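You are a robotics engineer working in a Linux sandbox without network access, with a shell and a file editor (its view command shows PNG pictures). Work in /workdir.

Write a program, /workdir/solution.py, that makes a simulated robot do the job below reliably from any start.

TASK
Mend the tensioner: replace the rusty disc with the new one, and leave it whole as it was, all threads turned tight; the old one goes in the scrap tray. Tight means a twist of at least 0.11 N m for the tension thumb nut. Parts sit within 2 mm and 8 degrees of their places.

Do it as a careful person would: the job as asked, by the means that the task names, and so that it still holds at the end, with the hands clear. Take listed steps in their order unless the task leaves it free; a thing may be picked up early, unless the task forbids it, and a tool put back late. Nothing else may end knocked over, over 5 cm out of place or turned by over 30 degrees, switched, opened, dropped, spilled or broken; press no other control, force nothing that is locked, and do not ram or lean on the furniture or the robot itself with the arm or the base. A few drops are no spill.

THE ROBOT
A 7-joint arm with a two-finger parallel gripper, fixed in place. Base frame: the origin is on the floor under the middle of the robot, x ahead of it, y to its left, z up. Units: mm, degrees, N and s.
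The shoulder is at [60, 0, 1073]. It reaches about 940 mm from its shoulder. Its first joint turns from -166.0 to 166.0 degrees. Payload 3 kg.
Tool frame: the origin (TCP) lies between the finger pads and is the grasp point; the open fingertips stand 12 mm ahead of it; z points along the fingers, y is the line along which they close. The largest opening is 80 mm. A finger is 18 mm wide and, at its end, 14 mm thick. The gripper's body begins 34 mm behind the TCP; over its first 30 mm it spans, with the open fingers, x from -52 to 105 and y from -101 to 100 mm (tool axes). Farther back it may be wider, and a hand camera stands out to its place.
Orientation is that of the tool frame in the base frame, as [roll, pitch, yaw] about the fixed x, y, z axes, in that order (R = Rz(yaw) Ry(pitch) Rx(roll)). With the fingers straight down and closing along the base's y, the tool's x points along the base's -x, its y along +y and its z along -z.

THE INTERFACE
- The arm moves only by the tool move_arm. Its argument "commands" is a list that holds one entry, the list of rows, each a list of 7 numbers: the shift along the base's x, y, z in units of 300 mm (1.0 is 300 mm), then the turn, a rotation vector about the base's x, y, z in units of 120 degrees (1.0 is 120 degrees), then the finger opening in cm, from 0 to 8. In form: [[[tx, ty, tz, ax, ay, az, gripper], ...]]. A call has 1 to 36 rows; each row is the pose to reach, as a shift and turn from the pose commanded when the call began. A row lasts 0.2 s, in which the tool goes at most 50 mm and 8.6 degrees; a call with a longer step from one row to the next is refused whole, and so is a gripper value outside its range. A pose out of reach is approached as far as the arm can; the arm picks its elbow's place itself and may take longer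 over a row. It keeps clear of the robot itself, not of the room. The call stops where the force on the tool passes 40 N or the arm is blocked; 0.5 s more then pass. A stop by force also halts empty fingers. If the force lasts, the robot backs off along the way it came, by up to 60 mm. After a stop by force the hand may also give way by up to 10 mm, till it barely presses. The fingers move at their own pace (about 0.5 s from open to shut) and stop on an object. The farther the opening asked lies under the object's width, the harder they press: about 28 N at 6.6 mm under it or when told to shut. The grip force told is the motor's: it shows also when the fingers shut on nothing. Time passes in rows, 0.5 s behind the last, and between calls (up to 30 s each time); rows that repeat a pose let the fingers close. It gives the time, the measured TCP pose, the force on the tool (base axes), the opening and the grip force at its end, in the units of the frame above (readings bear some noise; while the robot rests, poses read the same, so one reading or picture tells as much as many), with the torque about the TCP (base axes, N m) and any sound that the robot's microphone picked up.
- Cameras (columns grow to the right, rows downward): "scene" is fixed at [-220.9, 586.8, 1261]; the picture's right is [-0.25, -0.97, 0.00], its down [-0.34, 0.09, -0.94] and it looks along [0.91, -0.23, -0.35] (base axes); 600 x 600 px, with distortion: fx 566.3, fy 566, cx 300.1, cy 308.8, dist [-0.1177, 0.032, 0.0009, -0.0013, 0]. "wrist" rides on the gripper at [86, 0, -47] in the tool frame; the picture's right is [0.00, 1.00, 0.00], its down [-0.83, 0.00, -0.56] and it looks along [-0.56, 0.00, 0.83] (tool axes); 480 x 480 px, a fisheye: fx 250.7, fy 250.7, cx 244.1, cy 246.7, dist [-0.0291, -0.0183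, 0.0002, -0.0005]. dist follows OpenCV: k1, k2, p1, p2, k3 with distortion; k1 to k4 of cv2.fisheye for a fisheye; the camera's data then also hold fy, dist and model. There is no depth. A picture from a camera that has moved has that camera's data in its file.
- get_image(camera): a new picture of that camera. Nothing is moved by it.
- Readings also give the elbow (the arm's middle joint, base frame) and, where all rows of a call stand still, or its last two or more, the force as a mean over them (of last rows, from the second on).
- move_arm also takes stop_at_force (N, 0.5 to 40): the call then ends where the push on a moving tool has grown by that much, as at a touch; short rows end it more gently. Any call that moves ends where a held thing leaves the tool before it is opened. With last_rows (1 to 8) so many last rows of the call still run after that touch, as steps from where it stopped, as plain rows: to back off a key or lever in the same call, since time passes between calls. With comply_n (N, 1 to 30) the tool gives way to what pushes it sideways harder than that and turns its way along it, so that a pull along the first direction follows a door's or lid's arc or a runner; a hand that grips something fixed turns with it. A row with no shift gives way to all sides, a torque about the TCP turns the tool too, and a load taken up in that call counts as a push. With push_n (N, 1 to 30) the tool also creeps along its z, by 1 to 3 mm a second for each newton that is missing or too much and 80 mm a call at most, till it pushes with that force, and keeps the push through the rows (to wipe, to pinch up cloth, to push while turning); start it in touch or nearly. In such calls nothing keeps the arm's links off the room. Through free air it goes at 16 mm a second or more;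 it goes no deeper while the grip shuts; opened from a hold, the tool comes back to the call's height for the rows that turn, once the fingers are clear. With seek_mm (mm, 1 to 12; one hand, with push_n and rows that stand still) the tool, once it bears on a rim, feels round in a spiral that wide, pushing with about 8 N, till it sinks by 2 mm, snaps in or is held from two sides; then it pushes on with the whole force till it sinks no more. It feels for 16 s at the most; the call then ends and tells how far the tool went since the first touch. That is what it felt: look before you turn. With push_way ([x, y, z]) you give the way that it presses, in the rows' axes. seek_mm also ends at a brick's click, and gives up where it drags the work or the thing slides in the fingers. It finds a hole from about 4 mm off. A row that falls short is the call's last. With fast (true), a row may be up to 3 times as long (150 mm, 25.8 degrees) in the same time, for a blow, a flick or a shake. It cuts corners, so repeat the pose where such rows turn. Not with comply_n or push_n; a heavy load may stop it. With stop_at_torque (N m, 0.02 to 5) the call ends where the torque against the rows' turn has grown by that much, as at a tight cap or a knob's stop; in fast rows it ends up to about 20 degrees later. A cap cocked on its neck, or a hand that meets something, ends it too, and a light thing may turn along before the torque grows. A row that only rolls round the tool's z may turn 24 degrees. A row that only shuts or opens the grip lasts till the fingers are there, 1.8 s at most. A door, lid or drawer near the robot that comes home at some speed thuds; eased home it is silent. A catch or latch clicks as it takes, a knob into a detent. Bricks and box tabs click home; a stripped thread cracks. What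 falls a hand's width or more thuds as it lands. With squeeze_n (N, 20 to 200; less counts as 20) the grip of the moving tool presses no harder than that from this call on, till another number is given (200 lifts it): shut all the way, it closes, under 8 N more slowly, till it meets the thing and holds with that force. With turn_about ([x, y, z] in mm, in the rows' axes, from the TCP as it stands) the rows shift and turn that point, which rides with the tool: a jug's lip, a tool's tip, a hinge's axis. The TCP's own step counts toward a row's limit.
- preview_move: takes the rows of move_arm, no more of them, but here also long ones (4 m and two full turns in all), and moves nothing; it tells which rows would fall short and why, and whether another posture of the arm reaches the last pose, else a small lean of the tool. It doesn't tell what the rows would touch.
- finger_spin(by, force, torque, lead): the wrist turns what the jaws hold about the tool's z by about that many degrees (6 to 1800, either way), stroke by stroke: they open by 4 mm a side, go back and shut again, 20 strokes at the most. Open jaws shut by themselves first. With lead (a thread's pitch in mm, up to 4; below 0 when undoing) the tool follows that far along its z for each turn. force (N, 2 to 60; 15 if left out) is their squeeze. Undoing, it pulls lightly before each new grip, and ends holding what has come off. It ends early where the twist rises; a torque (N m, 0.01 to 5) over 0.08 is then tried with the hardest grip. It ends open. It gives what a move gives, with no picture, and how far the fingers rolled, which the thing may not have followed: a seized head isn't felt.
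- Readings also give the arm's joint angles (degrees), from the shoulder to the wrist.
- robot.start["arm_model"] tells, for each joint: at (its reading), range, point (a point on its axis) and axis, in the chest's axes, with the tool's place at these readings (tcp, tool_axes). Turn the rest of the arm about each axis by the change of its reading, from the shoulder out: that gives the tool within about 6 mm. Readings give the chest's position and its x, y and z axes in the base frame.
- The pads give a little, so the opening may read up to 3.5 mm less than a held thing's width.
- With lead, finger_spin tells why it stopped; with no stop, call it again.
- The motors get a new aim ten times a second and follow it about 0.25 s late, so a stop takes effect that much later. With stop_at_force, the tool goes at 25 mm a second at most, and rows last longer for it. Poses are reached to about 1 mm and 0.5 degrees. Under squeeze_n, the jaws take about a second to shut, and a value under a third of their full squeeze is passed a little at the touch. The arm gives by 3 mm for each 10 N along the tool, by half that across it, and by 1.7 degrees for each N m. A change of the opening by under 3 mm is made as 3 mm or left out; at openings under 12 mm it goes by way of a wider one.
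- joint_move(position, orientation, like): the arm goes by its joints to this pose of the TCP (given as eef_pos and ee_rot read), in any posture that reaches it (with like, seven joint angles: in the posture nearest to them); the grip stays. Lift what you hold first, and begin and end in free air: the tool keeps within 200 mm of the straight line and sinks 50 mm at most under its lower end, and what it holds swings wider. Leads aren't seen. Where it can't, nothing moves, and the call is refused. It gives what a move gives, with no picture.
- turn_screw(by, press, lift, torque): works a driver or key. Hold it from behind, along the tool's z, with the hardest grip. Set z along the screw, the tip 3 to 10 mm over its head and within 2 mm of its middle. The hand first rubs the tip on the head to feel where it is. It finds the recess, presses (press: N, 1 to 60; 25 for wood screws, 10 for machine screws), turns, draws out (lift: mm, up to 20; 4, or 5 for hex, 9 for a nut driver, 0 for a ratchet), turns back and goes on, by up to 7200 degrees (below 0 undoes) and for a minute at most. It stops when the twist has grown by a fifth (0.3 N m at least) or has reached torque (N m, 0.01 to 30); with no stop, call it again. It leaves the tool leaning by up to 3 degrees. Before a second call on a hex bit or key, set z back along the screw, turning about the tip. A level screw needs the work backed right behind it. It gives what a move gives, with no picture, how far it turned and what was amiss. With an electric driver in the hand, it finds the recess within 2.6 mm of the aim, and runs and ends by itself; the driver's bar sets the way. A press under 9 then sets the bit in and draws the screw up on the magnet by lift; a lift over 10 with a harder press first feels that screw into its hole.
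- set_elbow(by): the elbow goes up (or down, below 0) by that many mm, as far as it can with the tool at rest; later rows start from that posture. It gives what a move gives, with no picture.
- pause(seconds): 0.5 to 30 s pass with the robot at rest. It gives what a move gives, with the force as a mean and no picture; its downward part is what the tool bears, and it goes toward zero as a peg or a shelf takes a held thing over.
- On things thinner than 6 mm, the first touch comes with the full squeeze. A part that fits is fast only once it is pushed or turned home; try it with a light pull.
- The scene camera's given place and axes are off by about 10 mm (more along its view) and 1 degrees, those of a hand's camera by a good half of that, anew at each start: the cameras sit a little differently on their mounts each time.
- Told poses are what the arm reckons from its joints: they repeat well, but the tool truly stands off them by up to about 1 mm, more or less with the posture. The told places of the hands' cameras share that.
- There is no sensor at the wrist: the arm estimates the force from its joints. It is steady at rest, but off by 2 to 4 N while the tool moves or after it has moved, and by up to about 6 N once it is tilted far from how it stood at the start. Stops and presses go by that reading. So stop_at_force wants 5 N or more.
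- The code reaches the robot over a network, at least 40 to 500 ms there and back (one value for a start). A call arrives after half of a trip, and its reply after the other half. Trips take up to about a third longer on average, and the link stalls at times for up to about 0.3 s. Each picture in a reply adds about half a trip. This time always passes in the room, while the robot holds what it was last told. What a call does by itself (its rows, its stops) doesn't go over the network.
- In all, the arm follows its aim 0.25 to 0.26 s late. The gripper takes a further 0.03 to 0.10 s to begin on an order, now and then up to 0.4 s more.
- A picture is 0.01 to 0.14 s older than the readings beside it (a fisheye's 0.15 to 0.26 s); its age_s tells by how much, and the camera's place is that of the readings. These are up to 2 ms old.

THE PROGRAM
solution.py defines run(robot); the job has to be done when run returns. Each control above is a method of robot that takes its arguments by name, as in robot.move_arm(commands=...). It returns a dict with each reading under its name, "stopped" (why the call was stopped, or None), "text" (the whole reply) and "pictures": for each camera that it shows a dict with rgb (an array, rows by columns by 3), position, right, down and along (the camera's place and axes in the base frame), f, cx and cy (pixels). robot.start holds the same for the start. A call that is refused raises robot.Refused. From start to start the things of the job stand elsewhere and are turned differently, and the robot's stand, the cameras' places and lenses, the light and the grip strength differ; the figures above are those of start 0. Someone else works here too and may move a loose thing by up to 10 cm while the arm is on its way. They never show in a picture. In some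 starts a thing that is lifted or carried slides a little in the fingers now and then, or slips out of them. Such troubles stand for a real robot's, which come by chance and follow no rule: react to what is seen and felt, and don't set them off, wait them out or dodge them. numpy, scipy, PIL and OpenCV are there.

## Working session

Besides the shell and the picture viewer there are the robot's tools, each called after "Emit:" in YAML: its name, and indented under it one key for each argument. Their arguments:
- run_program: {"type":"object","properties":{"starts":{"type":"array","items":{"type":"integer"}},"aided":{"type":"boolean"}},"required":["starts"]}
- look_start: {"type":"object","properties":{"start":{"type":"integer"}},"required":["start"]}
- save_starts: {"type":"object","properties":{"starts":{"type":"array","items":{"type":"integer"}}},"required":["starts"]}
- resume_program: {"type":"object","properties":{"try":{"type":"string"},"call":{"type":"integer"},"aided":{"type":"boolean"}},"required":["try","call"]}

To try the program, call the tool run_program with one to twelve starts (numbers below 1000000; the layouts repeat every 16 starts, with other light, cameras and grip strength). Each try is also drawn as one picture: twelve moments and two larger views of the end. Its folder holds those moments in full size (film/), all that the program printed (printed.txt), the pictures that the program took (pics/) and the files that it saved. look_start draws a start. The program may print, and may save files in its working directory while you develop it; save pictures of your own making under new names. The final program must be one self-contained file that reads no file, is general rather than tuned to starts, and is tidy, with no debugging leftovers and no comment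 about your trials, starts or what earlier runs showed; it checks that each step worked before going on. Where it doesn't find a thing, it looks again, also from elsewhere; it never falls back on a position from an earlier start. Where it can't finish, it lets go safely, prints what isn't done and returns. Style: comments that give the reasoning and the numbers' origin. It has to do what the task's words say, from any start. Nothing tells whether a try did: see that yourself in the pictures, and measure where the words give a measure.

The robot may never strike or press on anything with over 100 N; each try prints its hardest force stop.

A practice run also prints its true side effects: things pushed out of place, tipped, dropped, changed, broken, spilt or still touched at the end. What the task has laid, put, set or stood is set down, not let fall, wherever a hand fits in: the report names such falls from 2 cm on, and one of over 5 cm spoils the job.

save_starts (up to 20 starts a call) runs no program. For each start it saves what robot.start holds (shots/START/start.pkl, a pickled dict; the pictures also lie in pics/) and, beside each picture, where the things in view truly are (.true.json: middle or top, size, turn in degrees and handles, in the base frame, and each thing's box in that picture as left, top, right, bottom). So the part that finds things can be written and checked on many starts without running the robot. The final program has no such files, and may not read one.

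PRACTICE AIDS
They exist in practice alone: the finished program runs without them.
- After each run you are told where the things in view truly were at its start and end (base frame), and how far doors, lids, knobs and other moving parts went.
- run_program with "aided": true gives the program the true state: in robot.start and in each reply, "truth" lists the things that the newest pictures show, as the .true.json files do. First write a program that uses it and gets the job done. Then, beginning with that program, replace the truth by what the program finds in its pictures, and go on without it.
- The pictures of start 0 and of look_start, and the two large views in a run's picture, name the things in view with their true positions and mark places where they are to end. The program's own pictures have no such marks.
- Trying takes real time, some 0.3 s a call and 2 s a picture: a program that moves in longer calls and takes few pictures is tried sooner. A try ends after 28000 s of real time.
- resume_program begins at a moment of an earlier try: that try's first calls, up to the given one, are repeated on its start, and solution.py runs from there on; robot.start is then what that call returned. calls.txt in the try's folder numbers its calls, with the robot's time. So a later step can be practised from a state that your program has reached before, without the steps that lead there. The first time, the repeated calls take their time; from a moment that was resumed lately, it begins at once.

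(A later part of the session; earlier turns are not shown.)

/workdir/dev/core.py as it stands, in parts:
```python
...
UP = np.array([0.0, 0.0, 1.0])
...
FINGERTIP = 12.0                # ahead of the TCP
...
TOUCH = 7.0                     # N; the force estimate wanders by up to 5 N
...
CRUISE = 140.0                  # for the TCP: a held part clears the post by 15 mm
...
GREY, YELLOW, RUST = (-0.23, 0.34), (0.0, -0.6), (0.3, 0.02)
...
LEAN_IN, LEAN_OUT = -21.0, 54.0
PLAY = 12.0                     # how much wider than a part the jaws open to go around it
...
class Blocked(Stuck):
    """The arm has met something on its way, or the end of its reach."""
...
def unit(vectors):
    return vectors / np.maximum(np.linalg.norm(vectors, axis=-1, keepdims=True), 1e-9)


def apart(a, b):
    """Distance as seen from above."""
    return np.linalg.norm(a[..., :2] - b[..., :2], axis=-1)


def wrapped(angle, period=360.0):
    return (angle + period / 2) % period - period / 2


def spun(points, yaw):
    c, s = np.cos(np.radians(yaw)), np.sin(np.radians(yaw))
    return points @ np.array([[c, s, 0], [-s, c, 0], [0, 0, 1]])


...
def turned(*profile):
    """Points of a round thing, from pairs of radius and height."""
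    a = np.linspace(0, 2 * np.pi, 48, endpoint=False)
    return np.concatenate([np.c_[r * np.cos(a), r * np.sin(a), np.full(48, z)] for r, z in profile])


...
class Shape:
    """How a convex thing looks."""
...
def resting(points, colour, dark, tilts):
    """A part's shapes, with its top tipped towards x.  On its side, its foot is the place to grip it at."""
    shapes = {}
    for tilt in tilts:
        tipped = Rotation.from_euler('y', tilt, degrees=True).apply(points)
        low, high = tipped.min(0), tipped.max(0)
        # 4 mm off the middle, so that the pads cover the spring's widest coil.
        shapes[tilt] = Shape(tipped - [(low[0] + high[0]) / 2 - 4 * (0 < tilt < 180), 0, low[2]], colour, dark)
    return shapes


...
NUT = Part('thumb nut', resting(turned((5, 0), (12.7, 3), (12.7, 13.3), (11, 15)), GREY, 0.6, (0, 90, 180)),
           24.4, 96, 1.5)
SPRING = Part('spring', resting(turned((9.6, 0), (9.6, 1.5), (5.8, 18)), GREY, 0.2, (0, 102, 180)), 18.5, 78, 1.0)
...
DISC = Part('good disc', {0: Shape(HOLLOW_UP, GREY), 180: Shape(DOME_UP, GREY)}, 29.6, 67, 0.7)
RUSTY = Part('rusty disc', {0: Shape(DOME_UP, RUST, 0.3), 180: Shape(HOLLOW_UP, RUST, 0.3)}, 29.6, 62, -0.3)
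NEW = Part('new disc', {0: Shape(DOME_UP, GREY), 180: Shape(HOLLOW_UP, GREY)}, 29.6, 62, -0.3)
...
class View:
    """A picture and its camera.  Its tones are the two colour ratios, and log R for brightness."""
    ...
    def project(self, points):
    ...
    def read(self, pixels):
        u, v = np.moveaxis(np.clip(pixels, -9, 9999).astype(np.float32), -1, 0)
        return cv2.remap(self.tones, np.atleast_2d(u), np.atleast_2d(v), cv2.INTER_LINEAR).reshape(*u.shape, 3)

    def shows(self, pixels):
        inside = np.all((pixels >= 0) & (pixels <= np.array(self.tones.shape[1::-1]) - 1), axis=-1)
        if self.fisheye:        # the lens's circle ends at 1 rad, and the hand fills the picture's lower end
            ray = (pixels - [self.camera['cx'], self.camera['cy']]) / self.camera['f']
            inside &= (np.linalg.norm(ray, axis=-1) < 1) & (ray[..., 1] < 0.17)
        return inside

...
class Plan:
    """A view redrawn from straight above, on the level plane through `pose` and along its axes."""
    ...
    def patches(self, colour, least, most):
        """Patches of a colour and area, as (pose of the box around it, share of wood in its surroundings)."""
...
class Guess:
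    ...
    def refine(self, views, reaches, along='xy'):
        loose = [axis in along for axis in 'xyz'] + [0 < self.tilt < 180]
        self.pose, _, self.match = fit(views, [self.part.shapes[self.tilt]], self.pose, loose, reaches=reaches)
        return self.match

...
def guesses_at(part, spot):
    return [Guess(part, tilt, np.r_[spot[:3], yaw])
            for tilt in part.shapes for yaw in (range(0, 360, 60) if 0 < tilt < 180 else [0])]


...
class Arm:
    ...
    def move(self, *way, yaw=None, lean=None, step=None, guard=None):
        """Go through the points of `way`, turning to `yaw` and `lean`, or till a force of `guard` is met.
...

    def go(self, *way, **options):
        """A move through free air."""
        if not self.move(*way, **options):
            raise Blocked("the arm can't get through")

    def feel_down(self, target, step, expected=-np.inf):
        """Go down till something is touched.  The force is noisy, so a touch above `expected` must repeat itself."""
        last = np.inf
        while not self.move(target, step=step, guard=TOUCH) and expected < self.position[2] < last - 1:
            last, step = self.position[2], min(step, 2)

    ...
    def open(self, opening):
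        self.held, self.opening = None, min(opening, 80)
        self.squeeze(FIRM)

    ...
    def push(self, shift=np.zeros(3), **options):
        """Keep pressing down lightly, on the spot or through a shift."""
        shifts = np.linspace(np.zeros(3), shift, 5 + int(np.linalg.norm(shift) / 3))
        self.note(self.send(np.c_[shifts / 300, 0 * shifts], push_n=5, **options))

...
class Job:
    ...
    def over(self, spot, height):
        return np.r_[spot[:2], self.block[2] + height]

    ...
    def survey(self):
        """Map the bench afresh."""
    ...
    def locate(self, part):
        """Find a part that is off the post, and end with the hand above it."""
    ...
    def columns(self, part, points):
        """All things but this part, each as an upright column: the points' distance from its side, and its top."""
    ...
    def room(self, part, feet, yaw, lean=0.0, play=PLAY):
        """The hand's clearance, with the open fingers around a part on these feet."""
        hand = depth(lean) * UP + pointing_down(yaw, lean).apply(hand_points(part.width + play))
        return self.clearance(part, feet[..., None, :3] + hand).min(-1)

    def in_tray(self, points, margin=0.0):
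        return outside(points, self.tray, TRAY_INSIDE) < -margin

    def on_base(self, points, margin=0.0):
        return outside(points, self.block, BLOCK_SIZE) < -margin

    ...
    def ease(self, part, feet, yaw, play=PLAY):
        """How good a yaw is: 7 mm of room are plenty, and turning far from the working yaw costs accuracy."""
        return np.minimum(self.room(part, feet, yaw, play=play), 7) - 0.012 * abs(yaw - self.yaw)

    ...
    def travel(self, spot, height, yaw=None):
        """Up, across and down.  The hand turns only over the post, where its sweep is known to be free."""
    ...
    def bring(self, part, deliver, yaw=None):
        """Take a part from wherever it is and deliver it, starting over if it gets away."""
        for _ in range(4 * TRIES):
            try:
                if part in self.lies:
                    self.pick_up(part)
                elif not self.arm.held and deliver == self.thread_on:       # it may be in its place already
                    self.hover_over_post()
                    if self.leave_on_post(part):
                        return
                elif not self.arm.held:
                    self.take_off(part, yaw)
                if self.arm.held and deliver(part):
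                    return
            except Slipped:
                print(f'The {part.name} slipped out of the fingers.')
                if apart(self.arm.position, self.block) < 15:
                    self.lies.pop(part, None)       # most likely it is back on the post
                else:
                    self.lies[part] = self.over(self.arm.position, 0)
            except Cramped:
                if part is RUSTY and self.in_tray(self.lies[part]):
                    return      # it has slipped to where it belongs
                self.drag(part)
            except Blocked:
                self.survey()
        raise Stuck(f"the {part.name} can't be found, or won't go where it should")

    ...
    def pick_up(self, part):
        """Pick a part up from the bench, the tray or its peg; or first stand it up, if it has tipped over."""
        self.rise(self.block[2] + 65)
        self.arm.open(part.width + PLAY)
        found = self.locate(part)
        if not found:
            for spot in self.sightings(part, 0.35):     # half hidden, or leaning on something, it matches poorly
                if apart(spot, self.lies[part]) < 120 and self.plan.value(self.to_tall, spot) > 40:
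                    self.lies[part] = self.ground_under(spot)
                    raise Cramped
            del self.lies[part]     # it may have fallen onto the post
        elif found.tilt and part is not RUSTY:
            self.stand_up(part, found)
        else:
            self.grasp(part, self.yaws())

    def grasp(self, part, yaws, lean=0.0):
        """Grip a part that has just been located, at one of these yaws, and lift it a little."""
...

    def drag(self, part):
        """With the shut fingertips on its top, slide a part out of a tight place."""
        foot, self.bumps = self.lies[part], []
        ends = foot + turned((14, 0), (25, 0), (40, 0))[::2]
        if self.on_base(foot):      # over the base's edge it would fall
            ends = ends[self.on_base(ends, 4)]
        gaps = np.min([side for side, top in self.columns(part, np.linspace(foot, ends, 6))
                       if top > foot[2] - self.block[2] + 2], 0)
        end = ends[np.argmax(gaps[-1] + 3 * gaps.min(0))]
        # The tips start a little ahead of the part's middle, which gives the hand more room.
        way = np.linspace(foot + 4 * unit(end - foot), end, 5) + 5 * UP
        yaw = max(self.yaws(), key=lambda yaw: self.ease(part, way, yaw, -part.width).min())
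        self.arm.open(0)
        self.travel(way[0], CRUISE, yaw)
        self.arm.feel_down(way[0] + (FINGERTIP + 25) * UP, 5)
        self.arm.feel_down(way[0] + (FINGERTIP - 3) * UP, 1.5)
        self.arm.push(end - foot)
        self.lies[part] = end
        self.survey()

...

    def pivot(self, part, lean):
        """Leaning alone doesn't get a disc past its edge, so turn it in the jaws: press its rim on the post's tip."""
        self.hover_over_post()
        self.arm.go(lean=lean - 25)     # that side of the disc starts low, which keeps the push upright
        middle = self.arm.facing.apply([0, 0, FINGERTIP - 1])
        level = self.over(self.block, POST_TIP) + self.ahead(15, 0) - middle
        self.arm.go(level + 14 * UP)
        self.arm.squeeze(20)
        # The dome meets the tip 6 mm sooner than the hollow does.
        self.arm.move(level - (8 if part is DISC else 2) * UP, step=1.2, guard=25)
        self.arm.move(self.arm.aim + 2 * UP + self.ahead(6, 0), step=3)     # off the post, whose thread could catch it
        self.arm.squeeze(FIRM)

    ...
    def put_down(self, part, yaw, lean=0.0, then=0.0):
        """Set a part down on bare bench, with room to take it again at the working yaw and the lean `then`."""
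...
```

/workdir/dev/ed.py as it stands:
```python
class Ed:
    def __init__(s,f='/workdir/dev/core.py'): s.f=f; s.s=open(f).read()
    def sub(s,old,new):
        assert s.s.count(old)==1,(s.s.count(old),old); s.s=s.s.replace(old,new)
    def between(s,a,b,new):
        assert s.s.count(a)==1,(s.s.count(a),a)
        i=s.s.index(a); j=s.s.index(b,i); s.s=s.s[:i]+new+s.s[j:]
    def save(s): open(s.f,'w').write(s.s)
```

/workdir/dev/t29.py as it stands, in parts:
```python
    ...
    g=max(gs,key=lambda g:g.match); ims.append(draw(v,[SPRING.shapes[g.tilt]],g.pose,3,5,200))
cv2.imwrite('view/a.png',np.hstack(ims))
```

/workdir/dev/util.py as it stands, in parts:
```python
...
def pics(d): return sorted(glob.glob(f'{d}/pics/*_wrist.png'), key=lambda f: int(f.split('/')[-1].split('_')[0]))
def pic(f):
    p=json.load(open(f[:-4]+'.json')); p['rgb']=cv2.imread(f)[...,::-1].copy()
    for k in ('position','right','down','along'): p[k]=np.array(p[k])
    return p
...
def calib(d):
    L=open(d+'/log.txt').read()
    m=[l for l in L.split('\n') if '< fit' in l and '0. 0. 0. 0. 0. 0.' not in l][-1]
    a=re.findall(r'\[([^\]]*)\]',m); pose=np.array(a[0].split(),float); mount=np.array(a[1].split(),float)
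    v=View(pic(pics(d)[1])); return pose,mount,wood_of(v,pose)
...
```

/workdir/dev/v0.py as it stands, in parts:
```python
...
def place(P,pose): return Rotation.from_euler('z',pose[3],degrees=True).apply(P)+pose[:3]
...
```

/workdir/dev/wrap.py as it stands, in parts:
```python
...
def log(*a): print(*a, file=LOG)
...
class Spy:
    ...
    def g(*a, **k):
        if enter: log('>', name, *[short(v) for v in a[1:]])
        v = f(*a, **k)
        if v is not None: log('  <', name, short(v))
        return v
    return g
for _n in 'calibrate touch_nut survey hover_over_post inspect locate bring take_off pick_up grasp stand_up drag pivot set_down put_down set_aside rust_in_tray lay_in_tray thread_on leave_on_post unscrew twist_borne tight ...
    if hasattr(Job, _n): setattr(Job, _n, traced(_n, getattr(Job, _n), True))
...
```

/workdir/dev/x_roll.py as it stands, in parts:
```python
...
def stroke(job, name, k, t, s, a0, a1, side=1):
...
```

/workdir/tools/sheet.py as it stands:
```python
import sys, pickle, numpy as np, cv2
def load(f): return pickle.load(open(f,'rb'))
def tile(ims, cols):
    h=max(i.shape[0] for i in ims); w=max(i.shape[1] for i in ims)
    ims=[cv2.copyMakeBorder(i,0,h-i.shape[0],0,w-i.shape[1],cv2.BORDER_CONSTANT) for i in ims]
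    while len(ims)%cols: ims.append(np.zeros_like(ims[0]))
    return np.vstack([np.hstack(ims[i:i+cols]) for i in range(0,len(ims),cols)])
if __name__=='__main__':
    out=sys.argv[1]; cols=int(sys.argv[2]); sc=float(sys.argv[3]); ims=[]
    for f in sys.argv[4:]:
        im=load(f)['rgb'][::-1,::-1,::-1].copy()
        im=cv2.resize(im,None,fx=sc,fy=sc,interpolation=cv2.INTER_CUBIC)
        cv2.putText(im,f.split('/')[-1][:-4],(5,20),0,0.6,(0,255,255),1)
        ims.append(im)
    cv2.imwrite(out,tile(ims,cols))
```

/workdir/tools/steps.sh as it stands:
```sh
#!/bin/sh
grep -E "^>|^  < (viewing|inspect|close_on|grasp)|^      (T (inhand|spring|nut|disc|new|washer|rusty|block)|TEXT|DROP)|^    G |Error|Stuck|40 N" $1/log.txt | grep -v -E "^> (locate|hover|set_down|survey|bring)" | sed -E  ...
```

```bash
cd /workdir; export OMP_NUM_THREADS=1; sh tools/steps.sh /tmp/t51 80 | grep -v "viewing" | sed -n 53,70p; python - <<'E'
import sys; sys.path.insert(0,'dev')
from util import *
d='runs/039_start49'; P=pics(d); L=open('/tmp/t49/log.txt').read().split('\n')
ks=[int(x.split()[-1]) for x in L[:90] if ' picture ' in x]; print(ks)
pose,mount,wood=calib(d); block=np.array([647,506,820,135.]); ims=[]
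for k in ks[1:8]:
    v=View(pic(P[k]),wood,mount)
    if v.eye[2]<1150: continue
    plan=Plan(v,block+np.r_[8*UP,0],cell=1.5); t=np.array([431,458,828.])
    sp=[p for p,_ in plan.patches(GREY,30,1e6) if apart(p,t)<150]
    print(k,v.project(t),v.shows(v.project(t)),[(p[:2].round().tolist(), round(max(g.refine([v],(5,3,2)) for g in guesses_at(SPRING,p)),2)) for p in sp])
    im=v.camera['rgb'][...,::-1].copy(); cv2.circle(im,tuple(v.project(t).astype(int)),16,(0,255,255)); ims.append(im[::-1,::-1][130:])
cv2.imwrite('view/a.png',np.hstack(ims[:3]))
E
```

```text
> stand_up spring [347.1 422. 820. ] tilt 102 head 8 match 0.90
> grasp spring (180.88 360.88)
 T inhand spring [ 5.6 0.8 -4.5 101. ]
 < close_on True
 < grasp True
> put_down spring 390.88
 T inhand spring [ 4.3 -0.9 -6. 113. ]
 T inhand spring [ -0.6 2.8 -6.1 112. ]
 T inhand spring [ -2.6 -2.5 -6. 112. ]
 T inhand spring [ -2.9 -1.9 -4.1 101. ]
 T spring [410. 440. 828.] yaw -48.0 tilt 101
> pick_up spring
> inspect spring [413.7 442.5 820. ]
 G [413.7 442.5 820. ] tilt 102 head 211 match 0.83 both 0.75 z 820.0
 G [413.7 442.5 820. ] tilt 102 head 211 match 0.83 both 0.75 z 819.9
 G [408. 439.8 820. ] tilt 180 head 0 match 0.65 both 0.47 z 817.8
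 < inspect [413.7 442.5 820. ] tilt 102 head 211 match 0.83
> stand_up spring [413.7 442.5 820. ] tilt 102 head 211 match 0.83
[60, 61, 62, 63, 64, 65, 66, 67, 68, 69, 70, 71]
61 [326.74  73.73] True [([427.0, 374.0], np.float64(0.0))]
64 [223.44  68.24] True [([384.0, 415.0], np.float64(0.0))]
65 [406.58  95.31] True []
66 [322.28  57.78] True [([448.0, 369.0], np.float64(0.4))]
67 [128.96  86.71] True [([345.0, 447.0], np.float64(0.0))]
```

View /workdir/view/a.png

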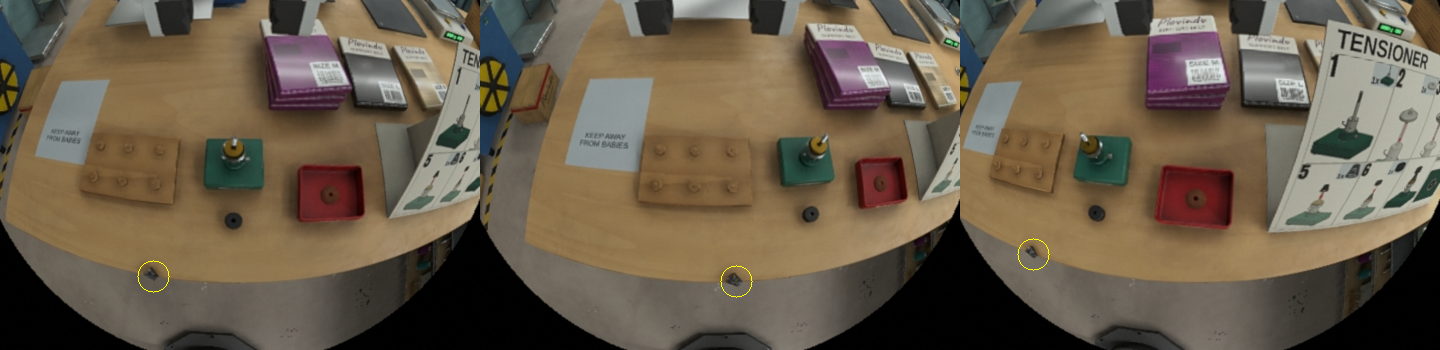

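```bash
cd /workdir; sh tools/steps.sh /tmp/t51 80 | grep -v "viewing" | sed -n 71,84p; echo == 58; n=$(grep -n "DROP washer" runs/039_start58/log.txt | head -1 | cut -d: -f1); mkdir -p /tmp/t58; tail -n +$n runs/039_start58/log.txt > /tmp/t58/log.txt; sh tools/steps.sh /tmp/t58 80 | grep -v "viewing" | head -60; grep "T tray" /tmp/t58/log.txt; tail -12 /tmp/t58/log.txt | cut -c1-200
```

```text
> grasp spring (210.88) -21.00
 T inhand spring [ -3.3 -2.4 -6.5 101. ]
 < close_on True
 DROP spring near [-127.8 -28.2 34.7]
 T spring [417. 435. 828.] yaw 25.0 tilt 101
> pick_up spring
> inspect spring [413.1 442.7 820. ]
 G [420.8 436.9 820. ] tilt 102 head 207 match 0.71 both 0.65 z 819.9
 G [420.8 437. 820. ] tilt 102 head 206 match 0.74 both 0.64 z 819.9
 < inspect [420.8 437. 820. ] tilt 102 head 206 match 0.74
> stand_up spring [420.8 437. 820. ] tilt 102 head 206 match 0.74
> grasp spring (210.88) -21.00
 T inhand spring [ -4. -2. -6.5 101. ]
 < close_on True
== 58tail: invalid number of lines: ‘+’
```

```bash
cd /workdir; sh tools/steps.sh /tmp/t51 80 | grep -v "viewing" | sed -n 85,94p; echo == 58; grep -n "DROP\|left the tool" runs/039_start58/log.txt | cut -c1-150; n=$(grep -n "> bring washer" runs/039_start58/log.txt | tail -1 | cut -d: -f1); tail -n +$n runs/039_start58/log.txt > /tmp/t58/log.txt; sh tools/steps.sh /tmp/t58 80 | grep -v "viewing" | head -50; grep "T tray" /tmp/t58/log.txt; tail -12 /tmp/t58/log.txt | cut -c1-200
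```

```text
 < grasp True
> put_down spring 375.88 54.00
 T inhand spring [-5.7 -3.1 -4.1 80. ]
 T inhand spring [ 7.1 0.7 -4. 80. ]
 T inhand spring [ 7.2 0.6 2.7 26. ]
 TEXT heard: thud, thud, thud
 T spring [ 402. -115. 25.] yaw 79.0 tilt 152
 TEXT heard: thud, thud
 T spring [ 509. -1094. 8.] yaw 139.0 tilt 101
> pick_up spring
== 58
250:      DROP good disc near [-0.  0. 97.]
472:    #255 t=614.5 move_a 19  p=[575.8, 434.9, 960.0] r=[-180.0, -0.4, -135.8] ez=1310 w=15.6 F=[-0.3, -0.2, -2.1] Tz=0.02  stopped in row 19: the h
> pick_up washer
> inspect washer [363.7 478.3 820.3]
 G [363.3 478.3 820.3] tilt 0 head 0 match 1.00 both 1.00 z 820.1
 G [358.8 473.7 814.9] tilt 90 head 46 match 0.61 both 0.39 z 814.9
 < inspect [363.3 478.3 820.3] tilt 0 head 0 match 1.00
> grasp washer 
 < close_on True
 < grasp True
> thread_on washer
 T new [576. 435. 884.] yaw -44.0 tilt 180
 T disc [576. 435. 889.] yaw -46.0 tilt 0
 T washer [463. 368. 844.] yaw 89.0 tilt 87
 T rusty [491. 365. 826.] yaw -38.0 tilt 180
 T washer [458. 351. 827.] yaw -176.0 tilt 0
 T rusty [489. 363. 826.] yaw -38.0 tilt 180
> leave_on_post washer
 < close_on False
 < close_on False
> pick_up washer
> inspect washer [457.1 351.8 828.3]
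 G [458.3 352.1 824.3] tilt 0 head 0 match 0.75 both 0.75 z 826.5
 < inspect [458.3 352.1 824.3] tilt 0 head 0 match 0.75
> grasp washer 
 < close_on False
 < grasp False
> pick_up washer
> inspect washer [458.3 352.1 824.3]
 G [459.3 351.9 824.3] tilt 0 head 0 match 0.71 both 0.72 z 825.6
 < inspect [459.3 351.9 824.3] tilt 0 head 0 match 0.71
> grasp washer 
> drag washer
 T washer [477. 337. 827.] yaw -175.0 tilt 0
 T rusty [508. 349. 826.] yaw -37.0 tilt 180
> pick_up washer
> inspect washer [476.9 334.3 824.3]
 G [477.6 337.2 824.3] tilt 0 head 0 match 0.74 both 0.72 z 826.3
 < inspect [477.6 337.2 824.3] tilt 0 head 0 match 0.74
> grasp washer 
 < close_on False
 < grasp False
> pick_up washer
> inspect washer [477.6 337.2 824.3]
 G [477.3 337.6 824.3] tilt 0 head 0 match 0.75 both 0.76 z 825.2
 < inspect [477.3 337.6 824.3] tilt 0 head 0 match 0.75
> grasp washer 
> drag washer
 T washer [499. 326. 827.] yaw -175.0 tilt 0
 T rusty [530. 339. 826.] yaw -37.0 tilt 180
> pick_up washer
> inspect washer [499. 325.1 824.3]
      T tray [493. 365. 832.] yaw -131.0 tilt 0
      T tray [488. 361. 832.] yaw -129.0 tilt 0
      T tray [507. 347. 832.] yaw -129.0 tilt 0
      T tray [529. 337. 832.] yaw -128.0 tilt 0
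      T tray [540. 336. 832.] yaw -128.0 tilt 0
      T tray [534. 326. 832.] yaw -128.0 tilt 0
    #487 t=1030.1 move_a 19 {'stop_at_force': 7.0} p=[539.8, 334.7, 842.7] r=[180.0, -0.1, 134.3] ez=1318 w=0.0 F=[-1.0, -0.1, -0.4] Tz=0.18  stopped in row 19: the force on the tool changed by as muc
    #488 t=1031.4 move_a 3 {'stop_at_force': 7.0} p=[539.8, 334.7, 842.7] r=[180.0, -0.1, 134.3] ez=1318 w=0.0 F=[-0.8, 0.4, -1.4] Tz=0.14  stopped in row 3: the force on the tool changed by as much a
    #489 t=1033.8 move_a 9 {'push_n': 5} p=[534.2, 324.3, 842.5] r=[179.6, -0.1, 134.3] ez=1323 w=0.0 F=[1.1, 1.9, 5.6] Tz=-0.03  
      T washer [536. 329. 827.] yaw -175.0 tilt 0
      T rusty [555. 349. 826.] yaw -22.0 tilt 180
      T tray [534. 326. 832.] yaw -128.0 tilt 0
> survey
    #490 t=1036.4 move_a 10  p=[533.0, 322.6, 1151.7] r=[-179.6, -0.1, 134.3] ez=1386 w=0.0 F=[-0.9, 0.1, -1.5] Tz=-0.05  
> withdraw
    #491 t=1037.9 move_a 3 {'squeeze_n': 60.0} p=[533.0, 322.6, 1151.5] r=[-179.6, -0.1, 134.3] ez=1386 w=44.9 F=[-1.0, 0.0, -1.5] Tz=-0.06  
    #492 t=1038.9 move_a 1  p=[533.0, 322.7, 1151.7] r=[179.9, 0.3, 134.3] ez=1386 w=44.9 F=[-1.2, -0.2, -1.3] Tz=-0.07  
cpu 62.431854488
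```

```bash
cd /workdir; grep -n -A22 "> put_down spring 375.88 54.00" /tmp/t51/log.txt | sed -E 's/ +/ /g; s/ez=[0-9]+//' | grep -E "#|T " | cut -c1-165 | awk 'NR<=15 || NR>=31' | head -34
```

```text
145- #225 t=544.1 move_a 7 p=[523.7, 383.2, 960.1] r=[-179.9, -0.1, -119.1]  w=18.6 F=[-0.7, 0.9, -0.1] Tz=-0.05 
146- T inhand spring [-2.7 -6.2 -4.1 80. ]
147- #226 t=545.9 move_a 6 p=[540.9, 471.0, 960.0] r=[-179.9, 0.0, -119.1]  w=18.6 F=[-1.0, -0.4, -0.8] Tz=-0.01 
148- #227 t=550.5 move_a 20 p=[540.9, 470.6, 959.7] r=[179.9, -0.2, 15.7]  w=18.6 F=[-0.4, 0.1, -0.3] Tz=-0.04 
149- T inhand spring [ 7.1 1.4 -4.7 80. ]
150- #228 t=553.6 move_a 12 p=[413.9, 442.5, 909.7] r=[-180.0, 0.0, 16.0]  w=18.6 F=[0.4, -1.1, -0.9] Tz=-0.18 
151- #230 picture 41
152- #231 t=557.1 move_a 8 p=[413.9, 442.2, 910.2] r=[-179.9, -54.0, 15.9]  w=18.6 F=[-3.2, 5.9, -2.1] Tz=-0.76 
153- T inhand spring [ 7.1 1.8 2.8 26. ]
155- #232 t=558.3 move_a 3 p=[413.3, 442.3, 876.8] r=[-179.9, -53.9, 15.8]  w=18.6 F=[-2.4, 6.0, -0.2] Tz=-0.61 
156- #233 t=560.0 move_a 5 {'stop_at_force': 7.0} p=[413.4, 442.2, 858.7] r=[-179.8, -53.9, 15.8]  w=18.6 F=[-3.8, 5.6, 0.5] Tz=-0.67 
157- #234 t=562.2 move_a 8 {'stop_at_force': 7.0} p=[413.8, 442.6, 843.8] r=[-179.8, -53.9, 15.8]  w=18.6 F=[-5.2, 4.5, -1.3] Tz=-0.58 
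158- #235 t=563.8 move_a 3 {'squeeze_n': 60.0} p=[413.8, 442.6, 843.9] r=[-179.9, -53.9, 15.8]  w=24.6 F=[-5.2, 4.6, -1.2] Tz=-0.6 
159- T spring [390. 435. 828.] yaw -166.0 tilt 101
160- #236 t=565.6 move_a 6 p=[413.7, 442.2, 893.7] r=[-179.9, -53.9, 15.8]  w=24.6 F=[-3.6, 5.2, -3.0] Tz=-0.61 
222- #279 t=641.5 move_a 8 p=[321.5, 501.1, 959.8] r=[-179.8, 0.0, -134.2]  w=30.6 F=[-0.2, -0.1, -0.8] Tz=-0.03 
346- #360 t=797.5 move_a 7 p=[420.7, 437.1, 960.1] r=[179.7, -0.1, -149.2]  w=18.3 F=[-0.8, 1.0, -1.2] Tz=-0.01 
347- T inhand spring [-5.7 -3.1 -4.1 80. ]
348- #361 t=799.7 move_a 8 p=[541.1, 470.7, 960.3] r=[180.0, 0.3, -149.2]  w=18.3 F=[-1.4, -0.3, -0.7] Tz=-0.04 
349- #362 t=805.1 move_a 24 p=[540.9, 470.3, 960.0] r=[179.9, -0.1, 15.5]  w=18.3 F=[-1.3, 0.7, -0.8] Tz=-0.07 
350- T inhand spring [ 7.1 0.7 -4. 80. ]
351- #363 t=808.2 move_a 12 p=[413.5, 442.0, 910.1] r=[-180.0, -0.1, 16.0]  w=18.3 F=[-0.1, 0.8, 0.4] Tz=-0.03 
352- #365 picture 58
353- #366 t=811.7 move_a 8 p=[413.8, 442.4, 910.3] r=[179.7, -54.0, 16.3]  w=18.3 F=[-4.0, 4.4, -1.9] Tz=-0.54 
354- T inhand spring [ 7.2 0.6 2.7 26. ]
356- #367 t=813.0 move_a 3 p=[413.3, 442.4, 876.8] r=[179.7, -53.9, 16.3]  w=18.3 F=[-3.5, 4.8, -0.6] Tz=-0.58 
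357- #368 t=814.6 move_a 5 {'stop_at_force': 7.0} p=[413.7, 442.6, 858.3] r=[179.7, -53.9, 16.3]  w=18.3 F=[-4.5, 5.0, -1.7] Tz=-0.63 
358- #369 t=816.8 move_a 8 {'stop_at_force': 7.0} p=[413.9, 442.3, 843.9] r=[179.7, -53.9, 16.8]  w=18.3 F=[-3.0, 5.6, -0.6] Tz=-0.68 
359- #370 t=818.2 move_a 3 {'squeeze_n': 60.0} p=[413.9, 442.3, 843.9] r=[179.7, -53.9, 16.8]  w=24.3 F=[-3.0, 5.5, -0.6] Tz=-0.69 
360- TEXT heard: thud, thud, thud
361- T spring [ 402. -115. 25.] yaw 79.0 tilt 152
362- #371 t=820.1 move_a 6 p=[413.6, 442.0, 893.7] r=[-179.6, -54.1, 16.3]  w=24.3 F=[-2.7, 4.3, -4.2] Tz=-0.58 
363- TEXT heard: thud, thud
364- T spring [ 509. -1094. 8.] yaw 139.0 tilt 101
```

```bash
cd /workdir; cat dev/x_tip.py; grep -n "def stand_up" -A22 dev/core.py | head -5; grep -B3 -A10 "> drag spring" runs/038_start26/log.txt | sed -E 's/ +/ /g; s/ez=[0-9]+//' | grep -E "#|T " | cut -c1-165 | tail -7; grep -A10 "> drag spring" runs/035_start21/log.txt | sed -E 's/ +/ /g; s/ez=[0-9]+//' | grep -E "#|T " | cut -c1-165 | sed -n 4,8p
```

```text
def tell(job, tag):
    job.robot.pause(seconds=0.5); job.robot.get_image(camera='wrist'); log('TAG', tag, job.arm.reply['joint angles'], job.arm.reply['elbow'])
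def restore(job, part):
    for k in range(7):
        try:
            job.pick_up(part)
            if job.arm.held: job.set_aside(part); return
        except Slipped: log('SLIP'); job.lies[part] = job.over(job.arm.position, 0)
def trial(job):
    a = job.arm; job.survey()
    for part, other in (DISC, NEW), (NEW, DISC), (DISC, NEW):
        log('CASE', part.name)
        try:
            a.open(part.width + PLAY); job.locate(part)
            try:
                lean = LEAN_IN if part is DISC else 0
                if part is NEW: job.grasp(part, [job.yaw]); job.set_aside(part); a.open(part.width + PLAY)
                job.grasp(part, [job.yaw], lean); job.pivot(other, lean); job.set_aside(part, job.yaw + 150, 54)
            except Slipped: log('SLIP'); job.lies[part] = job.over(job.arm.position, 0)
            log('CASE restore'); restore(job, part)
        except Exception: log(traceback.format_exc()[-400:]); a.open(45); job.rise(job.block[2] + CRUISE)
    job.travel(job.block, CRUISE)
987:    def stand_up(self, part, found):
988-        """Bring a part that has tipped over one step nearer to standing as it should."""
989-        def facing(yaws, period):
990-            """The yaws with the jaws across the part; with a period of 360, its top is on the camera's side, too."""
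991-            return [yaw for yaw in yaws if found.tilt == 180 or abs(wrapped(yaw - found.pose[3], period)) <= 7.5]
 #108 t=1255.6 move_a 4 p=[492.5, 444.1, 959.9] r=[179.9, 0.0, -60.1]  w=0.0 F=[-0.5, -1.2, -0.7] Tz=0.12 
 #109 t=1260.5 move_a 20 {'stop_at_force': 7.0} p=[493.1, 444.5, 861.3] r=[179.9, 0.0, -60.0]  w=0.0 F=[-0.4, -0.4, -0.5] Tz=0.02 
 #110 t=1263.7 move_a 19 {'stop_at_force': 7.0} p=[493.3, 444.2, 851.5] r=[179.9, 0.0, -60.0]  w=0.0 F=[-1.2, -1.5, 5.0] Tz=0.03 stopped in row 11: the force on the 
 #111 t=1265.4 move_a 12 {'stop_at_force': 7.0} p=[493.6, 444.5, 851.5] r=[179.9, 0.0, -60.1]  w=0.0 F=[-1.1, -1.9, 1.1] Tz=0.07 stopped in row 4: the force on the t
 #112 t=1269.9 move_a 18 {'push_n': 5} p=[453.4, 444.0, 845.0] r=[-179.9, 0.1, -60.1]  w=0.0 F=[-0.7, -0.8, 0.3] Tz=0.16 
 T spring [483. 445. 829.] yaw -117.0 tilt 0
 T tray [492. 362. 832.] yaw -131.0 tilt 0
 #127 t=1152.3 move_a 20 {'stop_at_force': 7.0} p=[496.4, 505.5, 861.2] r=[-180.0, -0.1, -104.8]  w=0.0 F=[-1.3, -0.9, 0.8] Tz=0.05 
 #128 t=1154.8 move_a 19 {'stop_at_force': 7.0} p=[496.1, 505.3, 850.9] r=[-179.9, -0.1, -104.8]  w=0.0 F=[-1.7, -1.3, 1.6] Tz=0.04 stopped in row 9: the force on th
 #129 t=1156.3 move_a 12 {'stop_at_force': 7.0} p=[496.3, 505.6, 850.9] r=[-179.9, -0.1, -104.8]  w=0.0 F=[-1.2, -0.7, 0.8] Tz=0.08 stopped in row 4: the force on th
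 #130 t=1160.6 move_a 18 {'push_n': 5} p=[457.6, 515.6, 843.1] r=[-179.9, -0.1, -104.8]  w=0.0 F=[-1.0, -1.8, 0.3] Tz=0.14 
 #131 t=1161.8 move_a 3 p=[458.1, 515.3, 885.0] r=[-179.9, -0.1, -104.8]  w=0.0 F=[-1.2, -0.9, -0.2] Tz=0.0 
```

```bash
cd /workdir; export OMP_NUM_THREADS=1; cp dev/core.py dev/core_039.py; cat > /tmp/e7.py <<'E'
import sys; sys.path.insert(0,'dev')
from ed import Ed
e=Ed()
e.between('''    def go(self, *way''','''    def feel_down''','''    def go(self, *way, **options):
        """A move through free air.  A near miss, as after a push has shifted the aim, is made up for."""
        if not self.move(*way, **options):
            if self.reply['stopped'] or not self.move(*way[-1:], guard=2 * TOUCH, **options):
                raise Blocked("the arm can't get through")

''')
e.between('''    def drag(self, part):''','''    def pivot(self''','''    def stroke(self, part, start, shift, yaw):
        """Press the shut fingertips on a part's top, and draw them along."""
        self.arm.open(0)
        self.travel(start, CRUISE, yaw)
        self.arm.feel_down(start + (FINGERTIP + 32) * UP, 5)
        self.arm.feel_down(start + (FINGERTIP + 2) * UP, 1.2)
        self.arm.push(shift)
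        self.arm.go(self.arm.aim + 20 * UP, step=5)
        self.lies[part], self.bumps = start + shift, []

    def stroke_ease(self, part, start, shift, yaw):
        return self.ease(part, np.linspace(start, start + shift, 5) + 5 * UP, yaw, -part.width).min()

    def drag(self, part):
        """Slide a part out of a tight place."""
        foot, self.bumps = self.lies[part], []
        ends = foot + turned((14, 0), (25, 0), (40, 0))[::2]
        if self.on_base(foot):      # over the base's edge it would fall
            ends = ends[self.on_base(ends, 4)]
        gaps = np.min([side for side, top in self.columns(part, np.linspace(foot, ends, 6))
                       if top > foot[2] - self.block[2] + 2], 0)
        shift = ends[np.argmax(gaps[-1] + 3 * gaps.min(0))] - foot
        start = foot + 4 * unit(shift)      # a little ahead of the part's middle, which gives the hand more room
        self.stroke(part, start, shift, max(self.yaws(), key=lambda yaw: self.stroke_ease(part, start, shift, yaw)))
        self.survey()

    def stand_up(self, part, found):
        """Roll a part that lies on its side over its rim, onto its foot."""
        shift = spun(np.array([-part.shapes[0].height - 4, 0, 0]), found.pose[3])      # just past its balance
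        # The two fingertips stand one behind the other, so that they span its whole length.
        yaws = [yaw for yaw in self.yaws() if abs(wrapped(yaw - found.pose[3], 180)) > 65]
        yaw = max(yaws, key=lambda yaw: self.stroke_ease(part, found.pose[:3], shift, yaw))
        if self.stroke_ease(part, found.pose[:3], shift, yaw) < 0:
            raise Cramped
        self.stroke(part, found.pose[:3], shift, yaw)

    def turn_over(self, part):
        """Tip a part that lies upside down: a disc onto its other face, nut and spring onto their side."""
        lean = 0 if part is DISC else LEAN_IN       # a rim that lies on the bench is missed by leaning fingers
        yaws = [yaw for yaw in self.yaws()
                if part is DISC or abs(yaw - self.yaw) <= 60 and self.room(part, self.lies[part], yaw, lean) > 3]
        if not yaws:
            if self.grasp(part, self.yaws()):
                self.put_down(part, self.yaw, then=lean)
        elif self.grasp(part, yaws, lean):
            if part in (DISC, NEW):
                self.pivot(part, lean)
            self.put_down(part, self.yaw + 150, LEAN_OUT)       # thus the arm leans out over the bench's edge

''')
e.sub('''        elif found.tilt and part is not RUSTY:
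            self.stand_up(part, found)
        else:
            self.grasp(part, self.yaws())
''','''        elif not found.tilt or part is RUSTY:
            self.grasp(part, self.yaws())
        elif found.tilt < 180:
            self.stand_up(part, found)
        else:
            self.turn_over(part)
''')
e.sub('''        """A part's shapes, with its top tipped towards x.  On its side, its foot is the place to grip it at."""''' [4:], '''    """A part's shapes, with its top tipped towards x, and the point under its middle as their foot."""''')
e.sub('''        # 4 mm off the middle, so that the pads cover the spring's widest coil.
        shapes[tilt] = Shape(tipped - [(low[0] + high[0]) / 2 - 4 * (0 < tilt < 180), 0, low[2]], colour, dark)''','''        shapes[tilt] = Shape(tipped - [(low[0] + high[0]) / 2, 0, low[2]], colour, dark)''')
e.sub('''                if part is RUSTY and self.in_tray(self.lies[part]):
                    return      # it has slipped to where it belongs
                self.drag(part)
''','''                if not self.in_tray(self.lies[part]):
                    self.drag(part)
                elif part is RUSTY:     # it has slipped to where it belongs
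                    return
''')
e.save()
E
python /tmp/e7.py; sed -i "s/stand_up drag pivot/stand_up turn_over stroke drag pivot/" dev/wrap.py
cat > dev/x_tip.py <<'E'

def restore(job, part):
    for k in range(5):
        try:
            job.pick_up(part)
            if job.arm.held: return True
        except Cramped: job.drag(part)
        except Slipped: log('SLIP'); job.lies[part] = job.over(job.arm.position, 0)
def trial(job):
    a = job.arm; job.survey()
    for part in SPRING, NUT:
        job.pick_up(part)
        for k in range(4):
            log('CASE', part.name)
            try:
                job.put_down(part, job.yaw, then=LEAN_IN); a.open(part.width + PLAY); job.locate(part)
                job.grasp(part, [job.yaw], LEAN_IN); job.put_down(part, job.yaw + 150 - 15 * k, LEAN_OUT)
            except Slipped: log('SLIP'); job.lies[part] = job.over(job.arm.position, 0)
            log('CASE restore')
            if not restore(job, part): break
        if a.held: job.put_down(part, job.yaw)
    job.travel(job.block, CRUISE)
E
python dev/mk.py runs/019_start40 142 dev/x_tip.py
```

```text
[505.9, 648.1, 820.7, 135.2] [566.7, 526.7, 820.7, 133.4] {'NEW': [391.8, 706.7, 840.7], 'NUT': [442.9, 585.0, 820.7], 'SPRING': [385.3, 612.6, 820.7], 'WASHER': [449.5, 521.5, 820.7], 'DISC': [329.9, 655.7, 820.7]}
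```

Emit:
resume_program:
  try: "019_start40"
  call: 142
  aided: true

```text
start 40: the program ran to its end; ended at 1899 s after 779 calls; force stops 0; side effects: tension spring on the floor; picture: runs/040_start40/film.png
truly, at the start (base frame, mm): disc middle [391.0, 705.0, 842.0], turned -45.0 degrees; disc middle [506.0, 647.0, 889.0], turned -45.0 degrees; release washer middle [506.0, 647.0, 895.0], turned -45.0 degrees; beehive spring middle [506.0, 647.0, 907.0], turned -45.0 degrees; tension thumb nut middle [506.0, 647.0, 923.0], turned -45.0 degrees; rusty disc middle [506.0, 647.0, 884.0], turned -45.0 degrees; scrap tray top [566.0, 525.0, 824.0], turned -47.0 degrees; scrap tray middle [566.0, 525.0, 832.0], turned -47.0 degrees; tensioner leaflet middle [821.0, 295.0, 953.0], turned -47.0 degrees
truly, at the end (base frame, mm): disc middle [391.0, 705.0, 842.0], turned -45.0 degrees; disc middle [329.0, 654.0, 822.0], turned -45.0 degrees; release washer middle [449.0, 520.0, 823.0], turned -44.0 degrees; tension thumb nut middle [371.0, 598.0, 827.0], turned 95.0 degrees; rusty disc middle [506.0, 647.0, 884.0], turned -45.0 degrees; scrap tray top [566.0, 525.0, 824.0], turned -47.0 degrees; tensioner block middle [505.0, 647.0, 874.0], turned -45.0 degrees; scrap tray middle [566.0, 525.0, 832.0], turned -47.0 degrees; pegboard middle [371.0, 767.0, 833.0], turned -45.0 degrees; belt pack middle [742.0, 700.0, 875.0], turned -39.0 degrees; belt pack middle [742.0, 700.0, 853.0], turned -42.0 degrees; belt pack middle [742.0, 700.0, 831.0], turned -45.0 degrees; polythene tube middle [318.0, 955.0, 820.0], its own corners [[194.0, 937.0, 820.0], [301.0, 831.0, 820.0], [442.0, 972.0, 820.0], [336.0, 1078.0, 820.0]],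 100% lying open; belt pack middle [870.0, 573.0, 831.0], turned -49.0 degrees
```

```bash
cd /workdir; d=$(ls -d runs/040*); cat $d/printed.txt | tail -3; grep -E "^CASE|^SLIP|^> (stroke|drag|turn_over)|T (spring|nut)|push_n|40 N|thud" $d/log.txt | sed -E 's/ +/ /g; s/ez=[0-9]+//' | cut -c1-120 | head -90
```

```text
 T spring [385. 612. 829.] yaw -45.0 tilt 0
 T nut [442. 583. 827.] yaw -44.0 tilt 0
CASE spring
 T spring [393. 548. 829.] yaw -45.0 tilt 0
 T spring [375. 550. 829.] yaw 105.0 tilt 180
CASE restore
> turn_over spring
 T spring [370. 531. 828.] yaw 120.0 tilt 101
> stroke spring [370.1 533. 820.7] [-19.5 -10.2 0. ] 285.20
 #113 t=588.1 move_a 12 {'push_n': 5} p=[350.9, 522.7, 847.6] r=[179.8, 0.1, -74.7]  w=0.0 F=[0.8, 0.6, 0.8] Tz=0.05 
 TEXT heard: thud
 T spring [235. 514. 169.] yaw 122.0 tilt 35
 TEXT heard: thud
 T spring [-404. 796. 8.] yaw -153.0 tilt 101
> drag spring
> stroke spring [322.1 497. 820.7] [-38.6 -10.4 0. ] 225.20
 #246 t=856.6 move_a 18 {'push_n': 5} p=[283.5, 486.3, 801.8] r=[179.9, 0.0, -134.9]  w=0.0 F=[1.3, -0.2, 0.4] Tz=0.24 
> drag spring
> stroke spring [283.3 475.1 820.7] [-38.6 -10.4 0. ] 225.20
 #404 t=1203.9 move_a 18 {'push_n': 5} p=[245.3, 464.7, 810.1] r=[180.0, -0.1, -134.8]  w=0.0 F=[1.0, 0.1, 1.1] Tz=0.05 
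> drag spring
> stroke spring [259. 461. 820.7] [-38.6 -10.4 0. ] 225.20
 #553 t=1529.3 move_a 18 {'push_n': 5} p=[220.4, 450.8, 811.7] r=[179.9, 0.0, -134.8]  w=0.0 F=[0.8, 1.2, 0.9] Tz=-0.03 
CASE thumb nut
 T nut [392. 618. 827.] yaw -44.0 tilt 0
 T nut [382. 608. 833.] yaw 105.0 tilt 90
 T nut [381. 610. 832.] yaw 105.0 tilt 90
CASE restore
> drag thumb nut
> stroke thumb nut [380.4 607.2 820.7] [-10.4 -38.6 0. ] 225.20
 #621 t=1649.6 move_a 18 {'push_n': 5} p=[371.0, 568.4, 846.5] r=[-179.8, -0.1, -134.7]  w=0.0 F=[-0.7, 0.7, 0.9] Tz=0.0
 T nut [382. 601. 832.] yaw 102.0 tilt 90
> stroke thumb nut [381.8 602.8 820.7] [18.6 3.9 0. ] 270.20
 #651 t=1698.5 move_a 11 {'push_n': 5} p=[400.9, 607.1, 859.0] r=[-179.9, 0.1, -90.0]  w=0.0 F=[1.2, 1.1, 3.3] Tz=0.02 
 T nut [391. 603. 832.] yaw 90.0 tilt 48
 T nut [404. 606. 827.] yaw 84.0 tilt 0
CASE thumb nut
 TEXT heard: thud
 T nut [431. 590. 830.] yaw 116.0 tilt 0
SLIP
CASE restore
 T nut [431. 590. 827.] yaw 116.0 tilt 0
CASE thumb nut
 T nut [429. 595. 827.] yaw 95.0 tilt 0
SLIP
CASE restore
CASE thumb nut
 TEXT heard: thud
 T nut [446. 606. 832.] yaw 119.0 tilt 90
SLIP
CASE restore
> drag thumb nut
> stroke thumb nut [442.7 606.5 820.7] [-38.6 -10.4 0. ] 210.20
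 #743 t=1843.1 move_a 18 {'push_n': 5} p=[404.1, 595.7, 846.3] r=[179.9, -0.2, -149.9]  w=0.0 F=[0.5, -0.8, -0.3] Tz=0.1
 T nut [429. 599. 827.] yaw 94.0 tilt 0
 T nut [371. 598. 827.] yaw 95.0 tilt 0
```

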